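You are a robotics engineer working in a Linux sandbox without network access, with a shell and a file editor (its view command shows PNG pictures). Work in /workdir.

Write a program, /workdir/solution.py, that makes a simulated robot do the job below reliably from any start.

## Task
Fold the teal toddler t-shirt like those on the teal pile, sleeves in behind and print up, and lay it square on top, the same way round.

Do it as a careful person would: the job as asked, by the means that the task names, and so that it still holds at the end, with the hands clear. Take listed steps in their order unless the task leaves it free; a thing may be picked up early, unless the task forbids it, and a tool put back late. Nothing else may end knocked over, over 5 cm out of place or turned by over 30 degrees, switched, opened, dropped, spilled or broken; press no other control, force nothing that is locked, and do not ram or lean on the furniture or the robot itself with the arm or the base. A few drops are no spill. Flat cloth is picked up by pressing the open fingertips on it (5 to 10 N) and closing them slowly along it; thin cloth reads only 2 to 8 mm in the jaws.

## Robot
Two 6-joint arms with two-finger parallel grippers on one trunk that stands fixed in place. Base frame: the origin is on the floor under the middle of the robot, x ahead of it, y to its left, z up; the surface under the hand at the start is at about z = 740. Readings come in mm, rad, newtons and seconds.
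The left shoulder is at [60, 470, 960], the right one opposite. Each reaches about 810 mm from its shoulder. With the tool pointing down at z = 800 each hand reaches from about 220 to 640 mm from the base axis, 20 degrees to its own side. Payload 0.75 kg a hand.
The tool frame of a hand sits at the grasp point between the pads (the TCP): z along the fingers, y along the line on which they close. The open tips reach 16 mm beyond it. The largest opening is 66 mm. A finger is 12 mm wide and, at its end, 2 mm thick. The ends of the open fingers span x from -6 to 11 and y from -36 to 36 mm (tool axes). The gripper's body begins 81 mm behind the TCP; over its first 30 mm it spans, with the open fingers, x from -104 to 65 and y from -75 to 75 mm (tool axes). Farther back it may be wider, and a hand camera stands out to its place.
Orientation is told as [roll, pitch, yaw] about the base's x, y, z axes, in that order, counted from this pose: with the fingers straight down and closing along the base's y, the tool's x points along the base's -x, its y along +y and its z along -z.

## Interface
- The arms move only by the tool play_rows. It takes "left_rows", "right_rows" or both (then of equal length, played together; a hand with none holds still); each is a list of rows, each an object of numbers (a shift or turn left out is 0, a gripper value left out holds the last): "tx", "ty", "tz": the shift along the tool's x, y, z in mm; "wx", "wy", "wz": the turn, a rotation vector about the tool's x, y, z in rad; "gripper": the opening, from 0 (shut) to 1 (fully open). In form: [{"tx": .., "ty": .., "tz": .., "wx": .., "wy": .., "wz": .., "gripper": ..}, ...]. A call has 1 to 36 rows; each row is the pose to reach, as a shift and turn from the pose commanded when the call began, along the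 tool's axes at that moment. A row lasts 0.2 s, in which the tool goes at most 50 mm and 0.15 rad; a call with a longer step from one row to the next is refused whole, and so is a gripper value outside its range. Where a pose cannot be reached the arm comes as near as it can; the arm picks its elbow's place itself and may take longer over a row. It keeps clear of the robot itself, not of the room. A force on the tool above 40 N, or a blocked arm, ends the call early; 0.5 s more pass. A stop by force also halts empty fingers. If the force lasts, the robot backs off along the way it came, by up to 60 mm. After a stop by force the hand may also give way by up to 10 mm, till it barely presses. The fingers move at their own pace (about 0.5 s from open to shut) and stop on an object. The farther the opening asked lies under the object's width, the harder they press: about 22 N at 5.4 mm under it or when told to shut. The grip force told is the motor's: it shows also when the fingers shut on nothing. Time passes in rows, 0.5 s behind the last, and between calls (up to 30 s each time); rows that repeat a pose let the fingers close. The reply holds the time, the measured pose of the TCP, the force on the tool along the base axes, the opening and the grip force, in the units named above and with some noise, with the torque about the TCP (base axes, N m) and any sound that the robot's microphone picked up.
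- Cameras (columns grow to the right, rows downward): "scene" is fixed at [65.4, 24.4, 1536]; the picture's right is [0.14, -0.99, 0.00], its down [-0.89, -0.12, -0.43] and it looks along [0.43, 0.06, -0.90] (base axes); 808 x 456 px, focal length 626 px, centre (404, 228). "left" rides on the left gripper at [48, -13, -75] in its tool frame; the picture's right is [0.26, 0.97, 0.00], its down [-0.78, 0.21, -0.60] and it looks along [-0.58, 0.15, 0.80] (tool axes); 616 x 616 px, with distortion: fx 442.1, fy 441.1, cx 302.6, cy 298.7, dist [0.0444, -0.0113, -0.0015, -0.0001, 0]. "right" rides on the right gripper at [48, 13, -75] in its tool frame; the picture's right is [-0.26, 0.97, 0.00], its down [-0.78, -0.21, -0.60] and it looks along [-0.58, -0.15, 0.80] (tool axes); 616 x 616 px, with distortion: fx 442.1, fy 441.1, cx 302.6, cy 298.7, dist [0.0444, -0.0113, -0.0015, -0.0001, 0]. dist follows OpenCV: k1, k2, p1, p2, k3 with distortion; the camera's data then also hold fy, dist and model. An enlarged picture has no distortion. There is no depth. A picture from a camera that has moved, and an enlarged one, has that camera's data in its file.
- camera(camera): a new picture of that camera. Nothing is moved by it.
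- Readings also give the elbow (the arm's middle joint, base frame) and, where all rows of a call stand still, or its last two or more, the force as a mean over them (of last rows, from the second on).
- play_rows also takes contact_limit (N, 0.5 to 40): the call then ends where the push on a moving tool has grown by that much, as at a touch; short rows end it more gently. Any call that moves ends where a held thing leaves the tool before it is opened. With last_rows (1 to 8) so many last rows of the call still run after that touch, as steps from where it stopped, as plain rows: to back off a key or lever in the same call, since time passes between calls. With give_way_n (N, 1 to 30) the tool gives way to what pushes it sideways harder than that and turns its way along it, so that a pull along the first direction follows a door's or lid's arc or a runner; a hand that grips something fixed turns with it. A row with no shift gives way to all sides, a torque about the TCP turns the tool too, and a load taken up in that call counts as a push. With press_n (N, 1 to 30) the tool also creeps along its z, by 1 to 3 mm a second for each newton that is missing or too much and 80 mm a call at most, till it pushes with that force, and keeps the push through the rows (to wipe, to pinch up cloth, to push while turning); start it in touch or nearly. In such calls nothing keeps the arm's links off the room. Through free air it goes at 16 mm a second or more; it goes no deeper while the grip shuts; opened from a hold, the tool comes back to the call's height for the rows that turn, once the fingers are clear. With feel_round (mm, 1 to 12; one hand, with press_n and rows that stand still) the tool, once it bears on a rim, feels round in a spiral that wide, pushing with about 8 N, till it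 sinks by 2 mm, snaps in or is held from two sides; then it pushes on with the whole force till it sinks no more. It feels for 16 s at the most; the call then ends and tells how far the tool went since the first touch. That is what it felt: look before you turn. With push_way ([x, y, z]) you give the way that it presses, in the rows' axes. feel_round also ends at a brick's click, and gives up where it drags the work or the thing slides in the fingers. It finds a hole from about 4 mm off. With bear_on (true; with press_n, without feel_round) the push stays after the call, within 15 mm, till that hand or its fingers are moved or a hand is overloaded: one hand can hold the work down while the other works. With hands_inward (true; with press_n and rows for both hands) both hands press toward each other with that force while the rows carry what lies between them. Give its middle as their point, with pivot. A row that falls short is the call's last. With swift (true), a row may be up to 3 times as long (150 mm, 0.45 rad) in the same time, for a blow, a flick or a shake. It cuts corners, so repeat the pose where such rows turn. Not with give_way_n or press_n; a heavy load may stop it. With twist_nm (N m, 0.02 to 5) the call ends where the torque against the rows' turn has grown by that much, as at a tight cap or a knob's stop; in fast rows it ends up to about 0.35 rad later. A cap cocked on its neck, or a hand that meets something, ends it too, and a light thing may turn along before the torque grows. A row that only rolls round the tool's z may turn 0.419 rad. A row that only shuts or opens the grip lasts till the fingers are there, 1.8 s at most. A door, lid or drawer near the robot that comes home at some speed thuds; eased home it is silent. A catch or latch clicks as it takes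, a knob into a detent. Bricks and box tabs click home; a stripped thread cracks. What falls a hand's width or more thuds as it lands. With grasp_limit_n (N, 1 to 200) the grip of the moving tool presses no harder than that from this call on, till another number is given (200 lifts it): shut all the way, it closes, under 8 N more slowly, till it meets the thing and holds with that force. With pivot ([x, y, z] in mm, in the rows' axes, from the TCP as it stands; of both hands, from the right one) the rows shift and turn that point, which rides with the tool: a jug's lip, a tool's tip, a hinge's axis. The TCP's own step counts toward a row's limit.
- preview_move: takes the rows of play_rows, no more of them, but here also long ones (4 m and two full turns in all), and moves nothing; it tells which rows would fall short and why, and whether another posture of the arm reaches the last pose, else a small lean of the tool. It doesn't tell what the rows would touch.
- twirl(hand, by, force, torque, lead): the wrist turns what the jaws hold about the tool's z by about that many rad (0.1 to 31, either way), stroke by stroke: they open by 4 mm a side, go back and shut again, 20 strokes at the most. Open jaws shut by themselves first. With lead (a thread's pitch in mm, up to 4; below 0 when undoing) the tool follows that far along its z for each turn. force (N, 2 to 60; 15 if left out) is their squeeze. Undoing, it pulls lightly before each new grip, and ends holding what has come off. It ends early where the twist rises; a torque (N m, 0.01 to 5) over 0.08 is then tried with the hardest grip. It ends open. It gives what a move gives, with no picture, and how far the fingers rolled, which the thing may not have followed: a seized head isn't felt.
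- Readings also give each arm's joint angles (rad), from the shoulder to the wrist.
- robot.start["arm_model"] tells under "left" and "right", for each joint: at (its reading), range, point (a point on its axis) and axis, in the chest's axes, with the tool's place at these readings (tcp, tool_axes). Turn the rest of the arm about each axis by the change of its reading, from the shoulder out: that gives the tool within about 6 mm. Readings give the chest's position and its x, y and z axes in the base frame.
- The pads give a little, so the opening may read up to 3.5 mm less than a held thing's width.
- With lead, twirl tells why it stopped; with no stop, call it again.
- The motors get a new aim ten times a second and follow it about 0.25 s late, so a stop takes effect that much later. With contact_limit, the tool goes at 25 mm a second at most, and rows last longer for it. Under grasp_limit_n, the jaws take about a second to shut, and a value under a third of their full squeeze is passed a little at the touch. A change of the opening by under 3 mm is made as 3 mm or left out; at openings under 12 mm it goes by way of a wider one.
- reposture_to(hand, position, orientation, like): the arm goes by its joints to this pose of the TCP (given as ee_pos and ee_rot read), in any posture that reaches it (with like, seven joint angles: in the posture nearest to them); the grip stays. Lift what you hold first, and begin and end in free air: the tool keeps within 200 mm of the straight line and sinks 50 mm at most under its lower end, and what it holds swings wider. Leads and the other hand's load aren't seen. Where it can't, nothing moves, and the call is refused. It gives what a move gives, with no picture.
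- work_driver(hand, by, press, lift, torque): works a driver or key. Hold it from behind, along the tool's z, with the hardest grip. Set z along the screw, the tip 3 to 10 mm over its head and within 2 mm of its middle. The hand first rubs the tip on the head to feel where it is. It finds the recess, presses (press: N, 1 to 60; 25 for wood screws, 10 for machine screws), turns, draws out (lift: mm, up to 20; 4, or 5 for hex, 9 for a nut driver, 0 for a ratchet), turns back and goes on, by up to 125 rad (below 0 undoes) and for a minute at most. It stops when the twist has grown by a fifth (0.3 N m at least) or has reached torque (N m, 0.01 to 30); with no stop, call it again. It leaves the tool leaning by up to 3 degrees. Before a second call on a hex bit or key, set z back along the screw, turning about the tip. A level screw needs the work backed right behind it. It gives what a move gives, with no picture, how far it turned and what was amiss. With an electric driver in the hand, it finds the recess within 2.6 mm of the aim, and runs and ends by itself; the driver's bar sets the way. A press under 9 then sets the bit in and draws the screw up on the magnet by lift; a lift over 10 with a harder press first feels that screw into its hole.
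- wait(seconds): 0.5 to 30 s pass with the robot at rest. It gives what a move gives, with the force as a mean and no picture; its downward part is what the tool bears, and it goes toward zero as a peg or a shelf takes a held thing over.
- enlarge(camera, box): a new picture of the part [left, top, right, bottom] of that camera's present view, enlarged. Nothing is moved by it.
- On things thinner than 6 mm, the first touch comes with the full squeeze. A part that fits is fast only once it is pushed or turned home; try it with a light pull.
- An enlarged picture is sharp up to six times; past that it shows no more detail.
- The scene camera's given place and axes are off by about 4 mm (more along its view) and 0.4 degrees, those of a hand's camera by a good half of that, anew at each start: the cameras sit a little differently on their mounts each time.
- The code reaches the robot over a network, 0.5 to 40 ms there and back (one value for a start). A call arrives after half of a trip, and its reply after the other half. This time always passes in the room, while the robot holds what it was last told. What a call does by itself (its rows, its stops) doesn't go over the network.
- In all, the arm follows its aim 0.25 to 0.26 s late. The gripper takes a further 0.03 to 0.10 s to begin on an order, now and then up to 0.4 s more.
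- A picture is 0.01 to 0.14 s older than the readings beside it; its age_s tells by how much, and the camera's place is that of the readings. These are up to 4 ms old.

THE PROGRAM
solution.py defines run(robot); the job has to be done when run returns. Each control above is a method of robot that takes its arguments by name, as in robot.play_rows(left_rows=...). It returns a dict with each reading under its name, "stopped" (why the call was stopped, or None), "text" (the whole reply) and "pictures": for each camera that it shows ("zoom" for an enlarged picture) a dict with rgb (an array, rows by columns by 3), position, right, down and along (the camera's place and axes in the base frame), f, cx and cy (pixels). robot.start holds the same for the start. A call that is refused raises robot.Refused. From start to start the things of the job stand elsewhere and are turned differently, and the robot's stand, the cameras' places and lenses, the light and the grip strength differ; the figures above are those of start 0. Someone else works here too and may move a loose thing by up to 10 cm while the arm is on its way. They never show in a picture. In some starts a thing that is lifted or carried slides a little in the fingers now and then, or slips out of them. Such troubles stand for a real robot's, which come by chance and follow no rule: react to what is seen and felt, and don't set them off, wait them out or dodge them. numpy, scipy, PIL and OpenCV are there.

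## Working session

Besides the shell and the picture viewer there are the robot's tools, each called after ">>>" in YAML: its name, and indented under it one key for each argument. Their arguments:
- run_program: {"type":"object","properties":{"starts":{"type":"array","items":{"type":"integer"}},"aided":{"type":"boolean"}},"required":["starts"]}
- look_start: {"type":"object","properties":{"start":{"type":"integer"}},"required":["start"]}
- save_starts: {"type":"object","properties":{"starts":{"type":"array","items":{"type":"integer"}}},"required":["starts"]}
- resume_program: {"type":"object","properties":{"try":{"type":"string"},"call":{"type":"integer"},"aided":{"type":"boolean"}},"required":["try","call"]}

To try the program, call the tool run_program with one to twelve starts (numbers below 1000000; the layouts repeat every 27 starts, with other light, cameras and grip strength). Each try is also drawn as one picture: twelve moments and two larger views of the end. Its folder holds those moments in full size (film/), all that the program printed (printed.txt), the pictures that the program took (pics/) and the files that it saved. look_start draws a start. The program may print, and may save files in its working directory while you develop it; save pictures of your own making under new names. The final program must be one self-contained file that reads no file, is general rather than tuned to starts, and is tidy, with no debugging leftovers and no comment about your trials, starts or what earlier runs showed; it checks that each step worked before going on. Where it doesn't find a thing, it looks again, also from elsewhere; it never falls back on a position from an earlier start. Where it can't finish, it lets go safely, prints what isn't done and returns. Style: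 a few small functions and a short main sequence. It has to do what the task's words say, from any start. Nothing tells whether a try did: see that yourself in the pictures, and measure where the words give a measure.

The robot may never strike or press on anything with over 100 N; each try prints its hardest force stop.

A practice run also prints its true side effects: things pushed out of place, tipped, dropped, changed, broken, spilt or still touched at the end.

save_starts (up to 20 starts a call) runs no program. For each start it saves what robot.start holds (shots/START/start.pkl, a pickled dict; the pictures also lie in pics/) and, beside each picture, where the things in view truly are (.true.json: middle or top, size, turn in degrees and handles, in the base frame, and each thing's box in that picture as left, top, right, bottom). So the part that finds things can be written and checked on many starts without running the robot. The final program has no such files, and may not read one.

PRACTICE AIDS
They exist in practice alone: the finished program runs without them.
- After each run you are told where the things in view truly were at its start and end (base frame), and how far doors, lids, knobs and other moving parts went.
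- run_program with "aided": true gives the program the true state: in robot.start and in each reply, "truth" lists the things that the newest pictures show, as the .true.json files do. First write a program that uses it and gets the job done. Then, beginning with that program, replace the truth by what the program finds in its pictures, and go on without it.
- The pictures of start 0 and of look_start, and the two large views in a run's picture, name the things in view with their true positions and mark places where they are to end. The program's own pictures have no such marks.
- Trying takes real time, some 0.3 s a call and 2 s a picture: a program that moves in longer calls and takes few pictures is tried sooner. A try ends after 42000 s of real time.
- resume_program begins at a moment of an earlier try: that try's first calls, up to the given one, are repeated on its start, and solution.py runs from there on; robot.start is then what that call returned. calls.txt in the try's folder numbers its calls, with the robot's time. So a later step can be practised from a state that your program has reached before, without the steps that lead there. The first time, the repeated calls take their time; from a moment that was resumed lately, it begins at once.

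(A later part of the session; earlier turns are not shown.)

View /workdir/m.png

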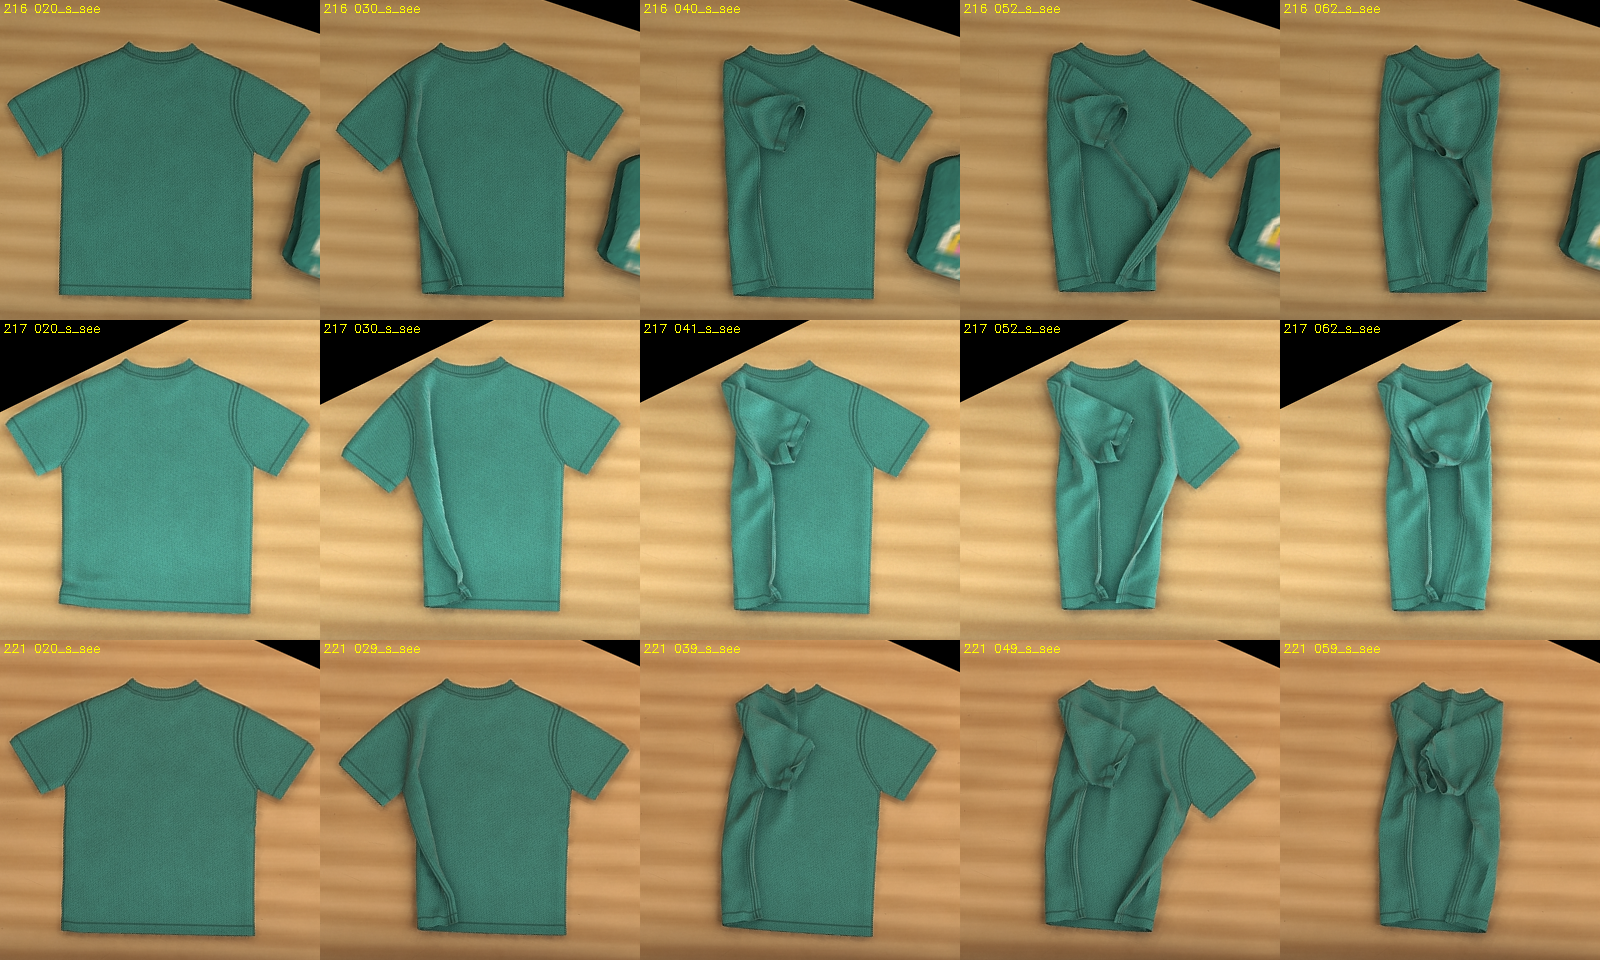

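```bash
cd /workdir; cp src/main.py dev/main_034.py; sed -n 1,420p src/main.py
```

```text
"""Fold the teal t-shirt and lay it square on the teal pile.

The shirt lies on its front. Each side is folded in by its hem corner and its
sleeve, the hem is folded up to the collar, and the bundle is turned round on
the table. It takes two hands to carry and only one reaches the pile, so the
pile is slid over, the shirt is laid on it, and the pile is slid back.

Lengths are in mm and angles in degrees. On a garment, u points from the hem to
the collar and v to the left of that.
"""
from collections import namedtuple
from contextlib import suppress

import cv2
import numpy as np
from scipy.optimize import least_squares
from scipy.spatial.transform import Rotation

TABLE = 740.0
UP = np.array([0.0, 0.0, 1.0])
SIDE = {"left": 1, "right": -1}


class Trouble(Exception):
    """A step did not go as it should."""


# ---------------------------------------------------------------- geometry

def heading(yaw):
    return np.array([np.cos(np.radians(yaw)), np.sin(np.radians(yaw)), 0.0])


def bearing(direction):
    return np.degrees(np.arctan2(direction[1], direction[0]))


def wrap(angle):
    return (angle + 180) % 360 - 180


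def blend(a, b, share):
    return a + share * (b - a)


class Frame:
    """A place and a direction on the table."""

    def __init__(self, place, yaw):
        self.place, self.yaw = np.array(place[:2], float), float(yaw)

    def axis(self, angle=0):
        return heading(self.yaw + angle)

    def at(self, u, v, height=0):
        return np.append(self.place, TABLE + height) + u * self.axis() + v * self.axis(90)

    def beside(self, u, left, height=0):
        """Like at, but sideways as the robot sees it."""
        return self.at(u, left * np.sign(self.axis()[0]), height)

    def moved(self, u, v, turn=0):
        return Frame(self.at(u, v), wrap(self.yaw + turn))

    def local(self, points):
        return (np.asarray(points)[..., :2] - self.place) @ np.array([self.axis(), self.axis(90)])[:, :2].T

    def toward(self, other, share):
        return Frame(blend(self.place, other.place, share), self.yaw + share * wrap(other.yaw - self.yaw))

    def close_to(self, other, distance, angle):
        return np.linalg.norm(self.place - other.place) < distance and abs(wrap(self.yaw - other.yaw)) < angle


# ---------------------------------------------------------------- shapes

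Shape = namedtuple("Shape", "name outline heights stretch printed", defaults=(False,))
Found = namedtuple("Found", "shape frame scale agreement rim")
Rim = namedtuple("Rim", "points normals")

PILE_HEIGHT = 41
HEM, NECK = -287, 98
OPEN_SIDE = [(HEM, 150), (-54, 150), (-70, 188), (10, 238), (21, 229), (68, 142)]
CORNER_IN = [(HEM + 6, 76), (-140, 97), (-72, 117), (-84, 153), (-22, 216), (-10, 214), (54, 139)]
SIDE_IN = [(HEM + 6, 76), (-190, 90), (88, 89)]
COLLAR = [(101, 62), (112, 50), (102, 32), (NECK, 12)]


def garment(left, right):
    return np.array(left + COLLAR + [(u, -v) for u, v in reversed(right + COLLAR)], float)


def rectangle(u, v, corner):
    quarter = np.array([(u - corner, v), (u, v - corner)], float)
    return np.vstack([quarter, quarter[::-1] * (1, -1), -quarter, quarter[::-1] * (-1, 1)])


def middle_of(shape, frame):
    return frame.at(*(shape.outline.max(0) + shape.outline.min(0)) / 2)


FLAT = Shape("open shirt", garment(OPEN_SIDE, OPEN_SIDE), (2, 3), (0.01, 0.01))
NARROWING = [Shape("half-folded shirt", garment(*sides), (2, 4), (0.01, 0.01))
             for sides in [(CORNER_IN, OPEN_SIDE), (SIDE_IN, OPEN_SIDE), (SIDE_IN, CORNER_IN)]]
STRIP = Shape("shirt with both sleeves in", garment(SIDE_IN, SIDE_IN), (3, 6), (0.03, 0.08))
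BUNDLE = Shape("folded shirt", garment(*[[(-92, 90), SIDE_IN[-1]]] * 2), (4, 12), (0.08, 0.08))
PILE = Shape("pile", rectangle(93, 86, 10), (8, 34), (0.03, 0.03), printed=True)
FULL_PILE = Shape("pile with the shirt on it", rectangle(99, 92, 8), (8, 48), (0.05, 0.05), printed=True)


# ---------------------------------------------------------------- seeing

def project(picture, points):
    offset = points - picture["position"]
    depth = np.maximum(offset @ picture["along"], 1e-3)
    x, y = offset @ picture["right"] / depth, offset @ picture["down"] / depth
    k1, k2, p1, p2, k3 = picture.get("dist", np.zeros(5))
    r = np.minimum(x * x + y * y, 2.5)
    radial = 1 + k1 * r + k2 * r ** 2 + k3 * r ** 3
    x, y = x * radial + 2 * p1 * x * y + p2 * (r + 2 * x * x), y * radial + p1 * (r + 2 * y * y) + 2 * p2 * x * y
    return picture["cx"] + picture["f"] * x, picture["cy"] + picture.get("fy", picture["f"]) * y


class Plan:
    """A picture laid flat around a place: where it shows cloth, bare table and anything light."""

    def __init__(self, picture, place, radius, heights, step):
        self.camera, self.heights, self.step = np.array(picture["position"]), heights, step
        span = np.arange(-radius, radius + step, step)
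        self.grid = np.stack(np.meshgrid(place[0] + span, place[1] + span, TABLE + np.mean(heights),
                                         indexing="ij"), -1)[:, :, 0]
        column, row = (np.clip(c - 0.5, -9, 9999).astype(np.float32) for c in project(picture, self.grid))
        smooth = cv2.GaussianBlur(picture["rgb"].astype(np.float32), (0, 0), 1.0)
        red, green, blue = cv2.remap(smooth, column, row, cv2.INTER_LINEAR).transpose(2, 0, 1)
        teal = self.sift((green - red) / (green + red + 8) > 0.10, cv2.MORPH_OPEN, 3)
        blobs = cv2.findContours(self.sift(teal, cv2.MORPH_CLOSE, 6), cv2.RETR_EXTERNAL, cv2.CHAIN_APPROX_NONE)[0]
        self.cloth = cv2.drawContours(np.zeros(teal.shape, np.uint8), blobs, -1, 1, -1) > 0
        self.light = (teal == 0) & (red > (np.median(green[teal > 0]) if teal.any() else 255))
        wood = ((red - blue) / (red + blue + 8) > 0.13) & (red > 0.4 * np.percentile(smooth[..., 0], 90))
        self.bare = self.sift(wood & (self.sift(self.cloth, cv2.MORPH_CLOSE, 30) == 0), cv2.MORPH_OPEN, 3) > 0

    def sift(self, mask, operation, size):
        width = int(size / self.step / 2 + 0.5) * 2 + 1
        return cv2.morphologyEx(mask.astype(np.uint8), operation, np.ones((width, width), np.uint8))

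    def rim(self):
        """Where cloth borders on bare table. The camera sees the foot of near edges and the top of far ones."""
        cloth = self.cloth.astype(np.uint8)
        cells = np.argwhere(cloth > cv2.erode(cloth, cv2.getStructuringElement(cv2.MORPH_CROSS, (3, 3))))
        slope = np.stack(np.gradient(cv2.GaussianBlur(cloth.astype(np.float32), (0, 0), 3 / self.step)), -1)
        normals = -slope[tuple(cells.T)]
        normals /= np.linalg.norm(normals, axis=1, keepdims=True) + 1e-9
        beyond = np.rint(cells + normals * np.array([5, 10])[:, None, None] / self.step).astype(int)
        real = self.bare[tuple(np.clip(beyond, 0, len(cloth) - 1).T)].any(1)
        points, normals = self.grid[tuple(cells[real].T)], normals[real]
        near = ((points - self.camera)[:, :2] * normals).sum(1) < 0
        return Rim(self.raised(points, np.where(near, *self.heights)) + normals * self.step / 2, normals)

    def raised(self, points, height):
        """Where things that show at these points of the plan are, if they lie at this height."""
        rays = points - self.camera
        return (self.camera + rays * ((TABLE + height - self.camera[2]) / rays[:, 2])[:, None])[:, :2]

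    def motif(self, frame):
        """The (u, v) of the print on a folded shirt that lies in this frame."""
        points = frame.local(self.raised(self.grid[self.light], self.heights[1] + 8))
        return points[(abs(points) < 65).all(1)]

    def search(self, outline, yaws, place, reach):
        """The frame in which the outline best parts cloth from table."""
        votes = (self.cloth.astype(np.float32) - self.bare)[::2, ::2]
        grid, step = self.grid[::2, ::2, :2], 2 * self.step
        allowed = np.linalg.norm(grid - place, axis=-1) < reach
        middle = (outline.max(0) + outline.min(0)) / 2
        half = int(np.linalg.norm(outline - middle, axis=1).max() / step) + 8
        best = None
        for yaw in yaws:
            corners = Frame((0, 0), -yaw).local(outline - middle)[:, ::-1] / step + half
            inside = cv2.fillPoly(np.zeros((2 * half + 1,) * 2, np.float32), [np.rint(corners).astype(np.int32)], 1)
            stencil = cv2.dilate(inside, np.ones((11, 11))) * -1 + inside * 2
            score = np.where(allowed, cv2.filter2D(votes, -1, stencil, borderType=cv2.BORDER_CONSTANT), -np.inf)
            cell = np.unravel_index(score.argmax(), score.shape)
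            if best is None or score[cell] > best[0]:
                best = score[cell], Frame(Frame(grid[cell], yaw).at(*-middle), yaw)
        return best[1]

    def match(self, frame, outline):
        """The shares of a band along the outline that are seen, and that show cloth within and table without."""
        cells, cloth, bare = self.grid[::3, ::3].reshape(-1, 3), self.cloth[::3, ::3].ravel(), self.bare[::3, ::3].ravel()
        outside = np.min([off_outline(frame.local(self.raised(cells, height)), outline) for height in self.heights], 0)
        band = (abs(outside) > 12) & (abs(outside) < 28)
        seen = band & (cloth | bare)
        return seen.sum() / band.sum(), (seen & (cloth == (outside < 0))).sum() / (seen.sum() + 1)


def off_outline(points, outline):
    """How far each point lies outside the outline."""
    sides = np.roll(outline, -1, 0) - outline
    offsets = points[:, None] - outline
    offsets -= np.clip((offsets * sides).sum(-1) / (sides * sides).sum(-1), 0, 1)[..., None] * sides
    nearest = np.linalg.norm(offsets, axis=-1).argmin(1)
    offsets, sides = offsets[np.arange(len(points)), nearest], sides[nearest]
    return np.linalg.norm(offsets, axis=1) * np.sign(sides[:, 0] * offsets[:, 1] - sides[:, 1] * offsets[:, 0])


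def fit(points, shape, rough):
    """The frame and the stretch with which the shape's outline runs through the points."""
    def cost(guess):
        misfit = off_outline(Frame(guess, guess[2]).local(points), shape.outline * guess[3:])
        return np.r_[np.arcsinh(misfit / 2), 4 * (guess[3:] - 1) / shape.stretch, (guess[:2] - rough.place) / 20]

    best = least_squares(cost, [*rough.place, rough.yaw, 1, 1], x_scale=[1, 1, 0.3, 0.005, 0.005]).x
    return Frame(best, best[2]), best[3:]


def find(picture, shape, expected, reach=130, turn=32):
    """The shape near where it is expected, or None."""
    middle = middle_of(shape, expected)[:2]
    plan = Plan(picture, middle, reach + np.ptp(shape.outline, axis=0).max() * 0.75, shape.heights, 2)
    rough = plan.search(shape.outline, expected.yaw + np.arange(-turn, turn + 1, 4), middle, reach)
    rim = plan.rim()
    points = rim.points[abs(off_outline(rough.local(rim.points), shape.outline)) < 25]
    if len(points) < 90:
        return None
    frame, scale = fit(points, shape, rough)
    seen, agreement = plan.match(frame, shape.outline * scale)
    if seen < 0.28 or agreement < 0.87 or shape.printed and len(plan.motif(frame)) < 150:
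        return None
    return Found(shape, frame, scale, agreement, rim)


def edge_offset(rim, point, outward, half_span):
    """How far beyond the point the cloth's edge with this outward direction runs, or None if it isn't seen."""
    along, across = Frame(point, bearing(outward)).local(rim.points).T
    fits = (rim.normals @ outward[:2] > 0.75) & (abs(across) < half_span) & (abs(along) < 38)
    return np.median(along[fits]) if fits.sum() >= 6 else None


# ---------------------------------------------------------------- moving

Way = namedtuple("Way", "tip axes opening step", defaults=(None, None, None, 45))

SHOULDER = {hand: np.array([60.0, 470.0 * side, 960.0]) for hand, side in SIDE.items()}
STRAIGHT_DOWN = np.diag([-1.0, 1.0, -1.0])
TCP_TO_TIP, WRIST_TO_TIP = 16, 216
FULL_OPENING = 66
MOST_ROWS, MOST_TURN = 36, 0.14


def lean(axes, toward, angle):
    """Lean the hand's body toward a level direction."""
    hinge = np.cross(UP, toward)
    return Rotation.from_rotvec(hinge / np.linalg.norm(hinge) * np.radians(angle)).as_matrix() @ axes


def downward(yaw, forward=0):
    """Fingers down and camera facing along yaw, with the body leaning that way."""
    return lean(Rotation.from_euler("z", yaw, degrees=True).as_matrix() @ STRAIGHT_DOWN, heading(yaw), forward)


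def within_reach(hand, tip, axes):
    """The same axes, leaning toward the shoulder as far as the arm needs to get there."""
    for angle in np.arange(0, 50, 0.5):
        leaning = lean(axes, SHOULDER[hand] - tip, angle)
        wrist = tip - WRIST_TO_TIP * leaning[:, 2] - SHOULDER[hand]
        if np.hypot(np.hypot(*wrist[:2]) - 302, wrist[2] - 46) < 294 or np.hypot(*wrist[:2]) < 302:
            break
    return leaning


def between(a, b, share):
    turn = Rotation.from_matrix(a.axes.T @ b.axes).as_rotvec()
    return Way(blend(a.tip, b.tip, share), a.axes @ Rotation.from_rotvec(share * turn).as_matrix(),
               blend(a.opening, b.opening, share))


def row_count(a, b):
    turn = Rotation.from_matrix(a.axes.T @ b.axes).magnitude()
    return int(np.ceil(max(np.linalg.norm(b.tip - a.tip) / b.step, turn / MOST_TURN, 1)))


def row(start, way):
    shift = (way.tip - start.tip - TCP_TO_TIP * (way.axes - start.axes)[:, 2]) @ start.axes
    turn = Rotation.from_matrix(start.axes.T @ way.axes).as_rotvec()
    numbers = [*shift, *turn, np.clip(way.opening / FULL_OPENING, 0, 1)]
    return dict(zip(["tx", "ty", "tz", "wx", "wy", "wz", "gripper"], map(float, numbers)))


class Arms:
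    """Both arms, each steered by the middle of its fingertips."""

    def __init__(self, robot):
        self.robot, self.reading = robot, robot.start
        self.aim = {hand: self.felt(hand) for hand in SIDE}

    def felt(self, hand):
        axes = Rotation.from_euler("xyz", self.reading[hand + "_ee_rot"]).as_matrix() @ STRAIGHT_DOWN
        return Way(self.reading[hand + "_ee_pos"] + TCP_TO_TIP * axes[:, 2], axes, self.reading[hand + "_finger_gap"])

    def lag(self, hand):
        return self.aim[hand].tip - self.felt(hand).tip

    def pressing(self, hand):
        return self.reading[hand + "_contact_force"][2]

    def picture(self, camera):
        picture = self.robot.camera(camera=camera)["pictures"][camera]
        return {name: np.asarray(value) for name, value in picture.items()}

    def move(self, paths):
        """Take the hands through their waypoints in step. What a waypoint leaves out stays as it was."""
        here, plan = {hand: self.aim[hand] for hand in paths}, []
        for ways in zip(*paths.values()):
            there = {}
            for hand, way in zip(paths, ways):
                way = Way(*(old if new is None else new for old, new in zip(here[hand], way)))
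                there[hand] = way._replace(axes=within_reach(hand, way.tip, way.axes))
            count = max(row_count(here[hand], there[hand]) for hand in paths)
            plan += [{hand: between(here[hand], there[hand], (k + 1) / count) for hand in paths} for k in range(count)]
            here = there
        for first in range(0, len(plan), MOST_ROWS):
            self.play(plan[first:first + MOST_ROWS])

    def play(self, plan):
        self.reading = self.robot.play_rows(**{hand + "_rows": [row(self.aim[hand], ways[hand]) for ways in plan]
                                               for hand in plan[0]})
        self.aim.update(plan[-1])
        if self.reading["stopped"] or "out of reach" in self.reading["text"]:
            self.aim.update({hand: self.felt(hand)._replace(opening=way.opening) for hand, way in plan[-1].items()})
            raise Trouble(self.reading["stopped"] or "a place is out of reach")

    def park(self, hands=SIDE):
        self.move({hand: [Way(np.array([340, 400 * SIDE[hand], 950]), downward(70 * SIDE[hand], 10), 40)]
                   for hand in hands})

    def let_go(self):
        """Set down whatever hangs from the hands, open them and take them out of the way."""
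        def path(aim):
            x, y, z = aim.tip
            low = np.clip(z, TABLE + 12, TABLE + PILE_HEIGHT + 20 if aim.opening < 1 else np.inf)
            return [Way(np.array([x, y, low]), step=20), Way(opening=30), Way(),
                    Way(np.array([x, y, max(low, TABLE + 150)]))]

        for _ in range(3):
            with suppress(Trouble):
                self.move({hand: path(aim) for hand, aim in self.aim.items()})
                return self.park()


# ---------------------------------------------------------------- looking

def look_down(arms, shape, expected, height):
    """A picture of the shape's place from the hand on its side."""
    spot = Frame(middle_of(shape, expected), (expected.yaw + 90) % 180 - 90)
    hand = "left" if spot.place[1] > 0 else "right"
    arms.move({hand: [Way(spot.at(-30, 0, height), downward(spot.yaw, 25), FULL_OPENING), Way()]})
    return arms.picture(hand)


def views(arms, shape, expected):
    """Pictures from above, then with the hands out of the way, then from a hand."""
    yield arms.picture("scene")
    arms.park()
    yield arms.picture("scene")
    picture = look_down(arms, shape, expected, 300)
    arms.park()
    yield picture


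def see(arms, shape, expected, reach=130, turn=32, otherwise=None):
    """Find the shape, or the other one if that fits clearly better."""
    for picture in views(arms, shape, expected):
        found = find(picture, shape, expected, reach, turn)
        other = otherwise and find(picture, otherwise, expected, reach, turn)
        if other and (not found or other.agreement > found.agreement + 0.015):
            return other
        if found:
            return found
    raise Trouble(f"the {shape.name} is not to be seen")


def spot_pile(arms, shape, expected=None):
    """The pile's frame, seen closely by the right hand."""
    def closely(frame):
        return find(look_down(arms, shape, frame, 150), shape, frame)

    found = expected and closely(expected)
    for place in (430, -400), (430, -540), (430, -260), (330, -400), (520, -400), (360, -130):
        if not found:
            found = find(look_down(arms, shape, Frame(place, 0), 290), shape, Frame(place, 0), 200, 48)
            found = found and (closely(found.frame) or found)
    if not found:
        raise Trouble(f"the {shape.name} is not to be seen")
    return found.frame


def check_unmoved(arms, before):
    found = find(arms.picture("scene"), before.shape, before.frame)
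    if found and not found.frame.close_to(before.frame, 20, 8):
        raise Trouble(f"the {before.shape.name} has been moved")


def print_top(picture, pile):
    """The (u, v) of the print's top on the full pile, or None if it is hidden."""
    points = Plan(picture, pile.place, 130, FULL_PILE.heights, 2).motif(pile)
    if len(points) < 400:
        return None
    top = np.percentile(points[:, 0], 98)
    return np.array([top, points[points[:, 0] > top - 25, 1].mean()])


# ---------------------------------------------------------------- handling cloth

Hold = namedtuple("Hold", "edge outward flank axes bite")
Grasp = namedtuple("Grasp", "neck half_span lengths errors")
Spot = namedtuple("Spot", "u v yaw slack", defaults=(0,))

OVERHANG = 8
CREEP, TAUT, SPREAD = 6, 3, 6
LIGHT_PRESS = 9.5, 17
```

```bash
cd /workdir; sed -n 420,800p src/main.py
```

```text
LIGHT_PRESS = 9.5, 17


def check_held(arms, hands, least):
    if min(arms.felt(hand).opening for hand in hands) < least:
        raise Trouble("the cloth is not in the fingers")


def reach_of(hand, point):
    return np.linalg.norm((point - SHOULDER[hand])[:2])


def give_of(hand, point):
    """How far under the table to aim for a light press: the arm is softer the farther it reaches."""
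    return np.clip((reach_of(hand, point) - 250) / 20, 6, 13)


def edge_shift(rim, hold):
    """The shift that takes a hold onto the cloth's edge and as far from the next edge as its flank says, or None."""
    aside = hold.flank / np.linalg.norm(hold.flank)
    shift = aside * (edge_offset(rim, hold.edge + hold.flank - 24 * hold.outward, aside, 18) or 0)
    offset = edge_offset(rim, hold.edge + shift - 12 * aside, hold.outward, 25)
    return None if offset is None else shift + offset * hold.outward


def settled(rim, hold):
    shift = edge_shift(rim, hold)
    return hold if shift is None else hold._replace(edge=hold.edge + shift)


def press_lightly(arms, hands):
    """Let hands that touch the table rise or sink till they press enough to take cloth, yet can slide."""
    for _ in range(3):
        amiss = [hand for hand in hands if not LIGHT_PRESS[0] < arms.pressing(hand) < LIGHT_PRESS[1]]
        rise = {hand: 0.3 * give_of(hand, arms.aim[hand].tip) * np.sign(arms.pressing(hand) - np.mean(LIGHT_PRESS))
                for hand in amiss}
        arms.move({hand: [Way(arms.aim[hand].tip + rise[hand] * UP), Way()] for hand in amiss})


def pinch(arms, found, holds):
    """Press the open fingers down astride an edge and draw the outer one in. Returns how far off each hand was."""
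    heights = found.shape.heights
    hover = (10 + 2 * heights[1]) * UP
    spot = {hand: hold.edge + hold.outward * (OVERHANG - hold.bite) / 2 for hand, hold in holds.items()}
    arms.move({hand: [Way(spot[hand] + 70 * UP, hold.axes, hold.bite + OVERHANG), Way(spot[hand] + hover, step=25)]
               for hand, hold in holds.items()})
    check_unmoved(arms, found)
    errors = {}
    for hand, hold in holds.items():
        errors[hand] = edge_shift(Plan(arms.picture(hand), hold.edge, 90, heights, 1).rim(), hold)
        if errors[hand] is None:
            raise Trouble("the cloth's edge is not where it was")
        spot[hand] += errors[hand] + arms.lag(hand) * (1, 1, 0)
    arms.move({hand: [Way(tip + hover - 4 * UP), Way(tip - give_of(hand, tip) * UP, step=8), Way()]
               for hand, tip in spot.items()})
    press_lightly(arms, holds)
    arms.move({hand: [Way(arms.aim[hand].tip - hold.outward * (hold.bite + OVERHANG) / 2, opening=0, step=4.5), Way()]
               for hand, hold in holds.items()})
    check_held(arms, holds, 1)
    return errors


def facing_out(frame, side):
    """A hand that closes along the frame's u and leans away from the other hand."""
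    return downward(np.clip((frame.yaw + 90) % 180 - 90 + side * 90, -97, 97), 16)


def take_end(arms, found, inset, bite, tilt):
    """Pinch both corners of the end opposite the collar. Pressing makes the hands creep inward."""
    frame, back, holds = found.frame, found.frame.axis(180), {}
    u, half_width = found.shape.outline[0] * found.scale
    for hand, side in SIDE.items():
        aside = frame.beside(0, side) - frame.at(0, 0)
        flank = half_width + (edge_offset(found.rim, frame.beside(u + 24, side * half_width), aside, 18) or 0)
        v = min(flank, half_width + 8) - inset + CREEP
        axes = lean(facing_out(frame, side), back, tilt)
        holds[hand] = settled(found.rim, Hold(frame.beside(u, side * v), back, aside * (flank - v), axes, bite))
    errors = pinch(arms, found, holds)
    u, v = frame.local([hold.edge for hold in holds.values()]).T
    neck = NECK * found.scale[0]
    return Grasp(frame.moved(neck, v.mean()), np.ptp(v) / 2 - CREEP + TAUT, dict(zip(holds, neck - u - bite)), errors)


def carry(arms, grasp, frame, path, step=20):
    """Take the held end along a path: the (u, height) in the frame for a hand that is so far from the neck."""
    arms.move({hand: [Way(frame.beside(u, side * grasp.half_span, height) + grasp.errors[hand], facing_out(frame, side),
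                          step=step) for u, height in path(grasp.lengths[hand])] for hand, side in SIDE.items()})
    check_held(arms, SIDE, 0.3)


def release(arms, frame):
    """Open the fingers and draw them off the end that they held, along the frame's u."""
    def path(hand):
        clear = arms.aim[hand].tip + frame.beside(27, 5 * SIDE[hand]) - frame.at(0, 0)
        return [Way(opening=arms.felt(hand).opening + 18), Way(clear, step=13), Way(clear + 65 * UP)]

    arms.move({hand: path(hand) for hand in SIDE})
    arms.park()


def slide(arms, found, goal, spots):
    """Press the cloth at one spot for each hand and take it along the table. A spot lies short by its slack."""
    def way(hand, share, height=None, step=45):
        (u, v, yaw, slack), frame = spots[hand], found.frame.toward(goal, share)
        tip = frame.at(u + (1 - share) * slack, v)
        offset = height * UP if height else SPREAD * frame.axis(yaw) - 0.85 * give_of(hand, tip) * UP
        return Way(tip + offset, downward(frame.yaw + yaw, 19), 50, step)

    travel = max(np.linalg.norm(way(hand, 1).tip - way(hand, 0).tip) for hand in spots)
    shares = np.linspace(0, 1, int(travel / 15 + abs(wrap(goal.yaw - found.frame.yaw)) / 15) + 2)[1:]
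    arms.move({hand: [way(hand, 0, 90), way(hand, 0, 35, 30)] for hand in spots})
    check_unmoved(arms, found)
    arms.move({hand: [way(hand, 0, 8, 14), way(hand, 0, step=12), Way()] for hand in spots})
    arms.move({hand: [way(hand, share) for share in shares] + [way(hand, 1, 20, 15), way(hand, 1, 90)]
               for hand in spots})
    arms.park()


# ---------------------------------------------------------------- moving the pile

def push_pile(arms, start, goal, back):
    """Push the pile along with the right hand's open fingers, which lean back from it by the given angle."""
    course = bearing(start.toward(goal, 0.5).local(goal.place))
    side = 90 * round(course / 90)
    depth = 84 if side % 180 else 93
    across = -np.clip(depth * np.tan(np.radians(course - side)), -45, 45)

    def way(share, gap, height, step):
        pile = start.toward(goal, share)
        facing = pile.moved(0, 0, side)
        axes = lean(downward(facing.yaw if side % 180 else pile.yaw), facing.axis(180), back)
        return Way(facing.at(-depth - 6 - gap, across, height), axes, FULL_OPENING, step)

    shares = np.linspace(0, 1, int(np.linalg.norm(goal.place - start.place) / 40) + 2)
    arms.move({"right": [way(0, 30, 140, 45), way(0, 30, 40, 30), way(0, 30, 10, 15)]})
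    if arms.lag("right")[2] < -18:
        raise Trouble("the fingers have come down on the pile")
    arms.move({"right": [way(0, 0, 10, 10)] + [way(share, 0, 10, 20) for share in shares[1:]]
               + [way(1, 25, 15, 15), way(1, 35, 150, 40)]})


class Pile:
    """The pile, and the place that it came from once it has been moved."""

    def __init__(self):
        self.frame, self.home, self.shape = None, None, PILE

    def spot(self, arms):
        self.frame = spot_pile(arms, self.shape, self.frame)

    def push(self, arms, goal):
        self.home = self.home or self.frame
        push_pile(arms, self.frame, goal, 0 if self.shape is PILE else 22)
        self.frame = goal

    def make_room(self, arms, shape, frame):
        """Push the pile aside if it lies where this shape is to go."""
        outline = np.array([frame.at(u, v) for u, v in shape.outline])
        sides = np.vstack([np.linspace(a, b, 12) for a, b in zip(outline, np.roll(outline, 1, 0))])
        self.frame = self.frame or spot_pile(arms, self.shape)
        room = off_outline(self.frame.local(sides), PILE.outline).min()
        if room < 25:
            self.spot(arms)
            self.push(arms, self.frame.moved(0, room - 50))
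        arms.park()

    def fetch(self, arms):
        """Bring the pile to where both hands reach it."""
        for _ in range(3):
            self.spot(arms)
            x = np.clip(self.frame.place[0] - 60, 355, 365)
            yaw = np.clip(wrap(bearing((x, -130) - self.frame.place) - 90), -5, 18)
            goal = Frame((x, -124 - max(yaw, 0)), yaw)
            self.push(arms, goal)
            arms.park()
            self.frame = see(arms, PILE, goal).frame
            if self.frame.close_to(goal, 30, 15):
                return
        raise Trouble("the pile has not come within reach")

    def put_back(self, arms):
        """The hand cannot get behind a pile that lies close to the robot, so such a pile is aimed a little wide."""
        aim = self.home.place + (12 * (self.home.place[0] < 345), 0)
        for pushes in range(4):
            self.spot(arms)
            if self.frame.close_to(self.home, 32, 18):
                return
            aim = aim + np.clip(self.home.place - self.frame.place, -15, 15) * (pushes > 0)
            self.push(arms, Frame(aim, self.home.yaw))
        raise Trouble("it does not go where it is pushed")


# ---------------------------------------------------------------- the steps

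Flap = namedtuple("Flap", "edge slant flank landing")

CORNER = Flap((HEM + 25, 150), 0, -25, (HEM + 27, 34))
SLEEVE = Flap((-41, 195), 40, 36, (-4, -16))
ARC = [(0, 0), (0.1, 0.42), (0.28, 0.82), (0.5, 1), (0.72, 0.82), (0.9, 0.38), (1, 0)]
HEM_WAY = 402
NECK_ON_PILE, PRINT_ON_PILE, PRINT_LEEWAY = 79, (8, 0), 16


def attempt(arms, step, *arguments):
    """Every step begins by looking, so one that goes wrong can be begun again."""
    for tries_left in (2, 1, 0):
        try:
            return step(arms, *arguments)
        except Trouble:
            if not tries_left:
                raise
            arms.let_go()


def centre(arms, shape, shirt, pile, hem_x, grip):
    """Slide the shirt in front of the robot with its hem at this x, pressing it at grip (u, v) or short of it."""
    def spot(hand, side):
        u = grip[0]
        while u > HEM + 30 and reach_of(hand, found.frame.at(u, side * grip[1])) > 650:
            u -= 10
        return Spot(u, side * grip[1], side * 65)

    for _ in range(4):
        found = see(arms, shape, shirt, 200, 40)
        shirt = Frame((hem_x - shape.outline[0, 0] * found.scale[0], 0), 0)
        if found.frame.close_to(shirt, 22, 5) and found.frame.place[0] > shirt.place[0] - 10:
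            return found.frame
        pile.make_room(arms, shape, shirt)
        slide(arms, found, shirt, {hand: spot(hand, side) for hand, side in SIDE.items()})
    raise Trouble("the shirt has not come within reach")


def smooth_out(arms, shirt):
    """Draw the hem toward the robot, which takes out the slack that sliding leaves."""
    def spot(side):
        hem = edge_offset(found.rim, found.frame.at(HEM, side * 110), found.frame.axis(180), 25)
        return Spot(HEM + 50, side * 120, side * 65, -(hem or 0))

    found = see(arms, FLAT, shirt)
    slide(arms, found, found.frame.moved(-14, 0), {hand: spot(side) for hand, side in SIDE.items()})


def fold(arms, shirt, before, after, motion, *arguments):
    """Make a fold, again if need be, till the shirt has the shape that it should have after it."""
    found, reason = see(arms, before, shirt), "the fold has not stayed"
    for _ in range(4):
        try:
            motion(arms, found, *arguments)
            found = see(arms, after, found.frame, otherwise=before)
        except Trouble as trouble:
            reason = trouble
            arms.let_go()
            found = see(arms, before, found.frame, otherwise=after)
        if found.shape is after:
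            return found.frame
    raise Trouble(reason)


def fold_in(arms, found, hand, flap):
    """Take a flap by its edge, which may slant toward the hem, and lay it over on the shirt's back."""
    side, shirt = SIDE[hand], found.frame
    outward, along = shirt.axis(side * (90 + flap.slant)), shirt.axis(side * flap.slant)
    axes = lean(downward(bearing(along)), outward, 3)
    hold = settled(found.rim, Hold(shirt.at(*np.multiply(flap.edge, (1, side))), outward, flap.flank * along, axes, 26))
    error = pinch(arms, found, {hand: hold})[hand]
    start = hold.edge - hold.bite * outward + error
    end = shirt.at(*np.multiply(flap.landing, (1, side))) + np.clip(error, -11, 11)
    arms.move({hand: [Way(blend(start, end, share) + (12 + 30 * high) * UP,
                          downward(shirt.yaw + side * flap.slant * (1 - 2 * share)), 0, 25) for share, high in ARC]})
    check_held(arms, [hand], 0.3)
    clear = end - 35 * shirt.axis(side * (90 - flap.slant)) + 15 * UP
    arms.move({hand: [Way(opening=22), Way(clear, step=15), Way(clear + 60 * UP)]})
    arms.park([hand])


def fold_in_half(arms, found):
    """Lift the hem and lay it down below the collar."""
    grasp = take_end(arms, found, 15, 26, 2)
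    carry(arms, grasp, grasp.neck, lambda length: [(blend(-length, length - HEM_WAY, share), 12 + 8 * share + 100 * high)
                                                   for share, high in ARC])
    release(arms, grasp.neck)


def turn_round(arms, bundle):
    """Draw the folded shirt near, then turn it in two strokes till its collar points to the robot."""
    near, ready = (385, 50), Frame((360, 122), 170)
    for _ in range(6):
        found = see(arms, BUNDLE, bundle, turn=44)
        yaw, turn = found.frame.yaw, wrap(ready.yaw - found.frame.yaw)
        if found.frame.close_to(ready, 35, 12):
            return found.frame
        if found.frame.place[0] > 480:
            bundle = Frame(near, yaw)
        else:
            bundle = Frame(near, yaw + turn / 2) if abs(turn) > 100 else ready
        angle = 90 - wrap(bundle.yaw - yaw) / 2 - yaw
        u, v, _ = 64 * heading(angle)
        slide(arms, found, bundle, {"left": Spot(u, v, angle - 28), "right": Spot(-u, -v, angle - 152)})
    raise Trouble("the shirt has not turned round")


def lifting(length):
    return [(-length, 15), (15 - length, 0.45 * length), (45 - length, 0.8 * length), (70 - length, length + 81)]


def draping(length):
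    return [(u, PILE_HEIGHT + height) for u, height in
            [(12, length + 40), (12, length - 4), (0, length - 12), (25 - length, 22), (-length, 16)]]


def lay_on_pile(arms, bundle, pile):
    """Lift the shirt by its fold and lay it on the pile from the collar onward, which turns its print up."""
    before = see(arms, PILE, pile.frame)
    grasp = take_end(arms, see(arms, BUNDLE, bundle), 20, 32, 8)
    carry(arms, grasp, grasp.neck, lifting)
    now = find(arms.picture("scene"), PILE, before.frame)
    pile.frame = before.frame if not now or now.frame.close_to(before.frame, 10, 5) else now.frame
    neck = pile.frame.moved(NECK_ON_PILE, 0)
    for tries_left in (2, 1, 0):
        carry(arms, grasp, neck, lambda length: draping(length)[:1] * 3, 15)
        carry(arms, grasp, neck, draping, 15)
        top = print_top(arms.picture("scene"), pile.frame)
        if not tries_left or top is None or np.linalg.norm(top - PRINT_ON_PILE) < PRINT_LEEWAY:
            break
        carry(arms, grasp, neck, lambda length: draping(length)[::-1], 15)
        neck = neck.moved(*np.clip(PRINT_ON_PILE - top, -25, 25))
    pile.shape = FULL_PILE
    with suppress(Trouble):
        release(arms, neck.moved(0, 0, 180))
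    arms.let_go()


def check_square(arms, pile):
    outside = off_outline(pile.frame.local(see(arms, FULL_PILE, pile.frame).rim.points), FULL_PILE.outline)
    if np.sum((outside > 22) & (outside < 45)) > 5:
        raise Trouble("it sticks out over the pile's edge")


def fold_and_stack(arms, pile):
    arms.park()
    shirt = attempt(arms, centre, FLAT, Frame((520, 50), 0), pile, 274, (-80, 125))
    attempt(arms, smooth_out, shirt)
    stages, flaps = [FLAT, *NARROWING, STRIP], [(hand, flap) for hand in SIDE for flap in (CORNER, SLEEVE)]
    for before, after, (hand, flap) in zip(stages, stages[1:], flaps):
        shirt = fold(arms, shirt, before, after, fold_in, hand, flap)
    shirt = attempt(arms, centre, STRIP, shirt, pile, 286, (-90, 62))
    shirt = fold(arms, shirt, STRIP, BUNDLE, fold_in_half)
    shirt = attempt(arms, turn_round, shirt)
    attempt(arms, pile.fetch)
    attempt(arms, lay_on_pile, shirt, pile)
    check_square(arms, pile)


def run(robot):
    arms, pile = Arms(robot), Pile()
    try:
        fold_and_stack(arms, pile)
    except Trouble as trouble:
        print("The shirt is not folded neatly on the pile:", trouble)
        arms.let_go()
    try:
        if pile.home:
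            attempt(arms, pile.put_back)
    except Trouble as trouble:
        print("The pile is not back in its place:", trouble)
    arms.let_go()
```

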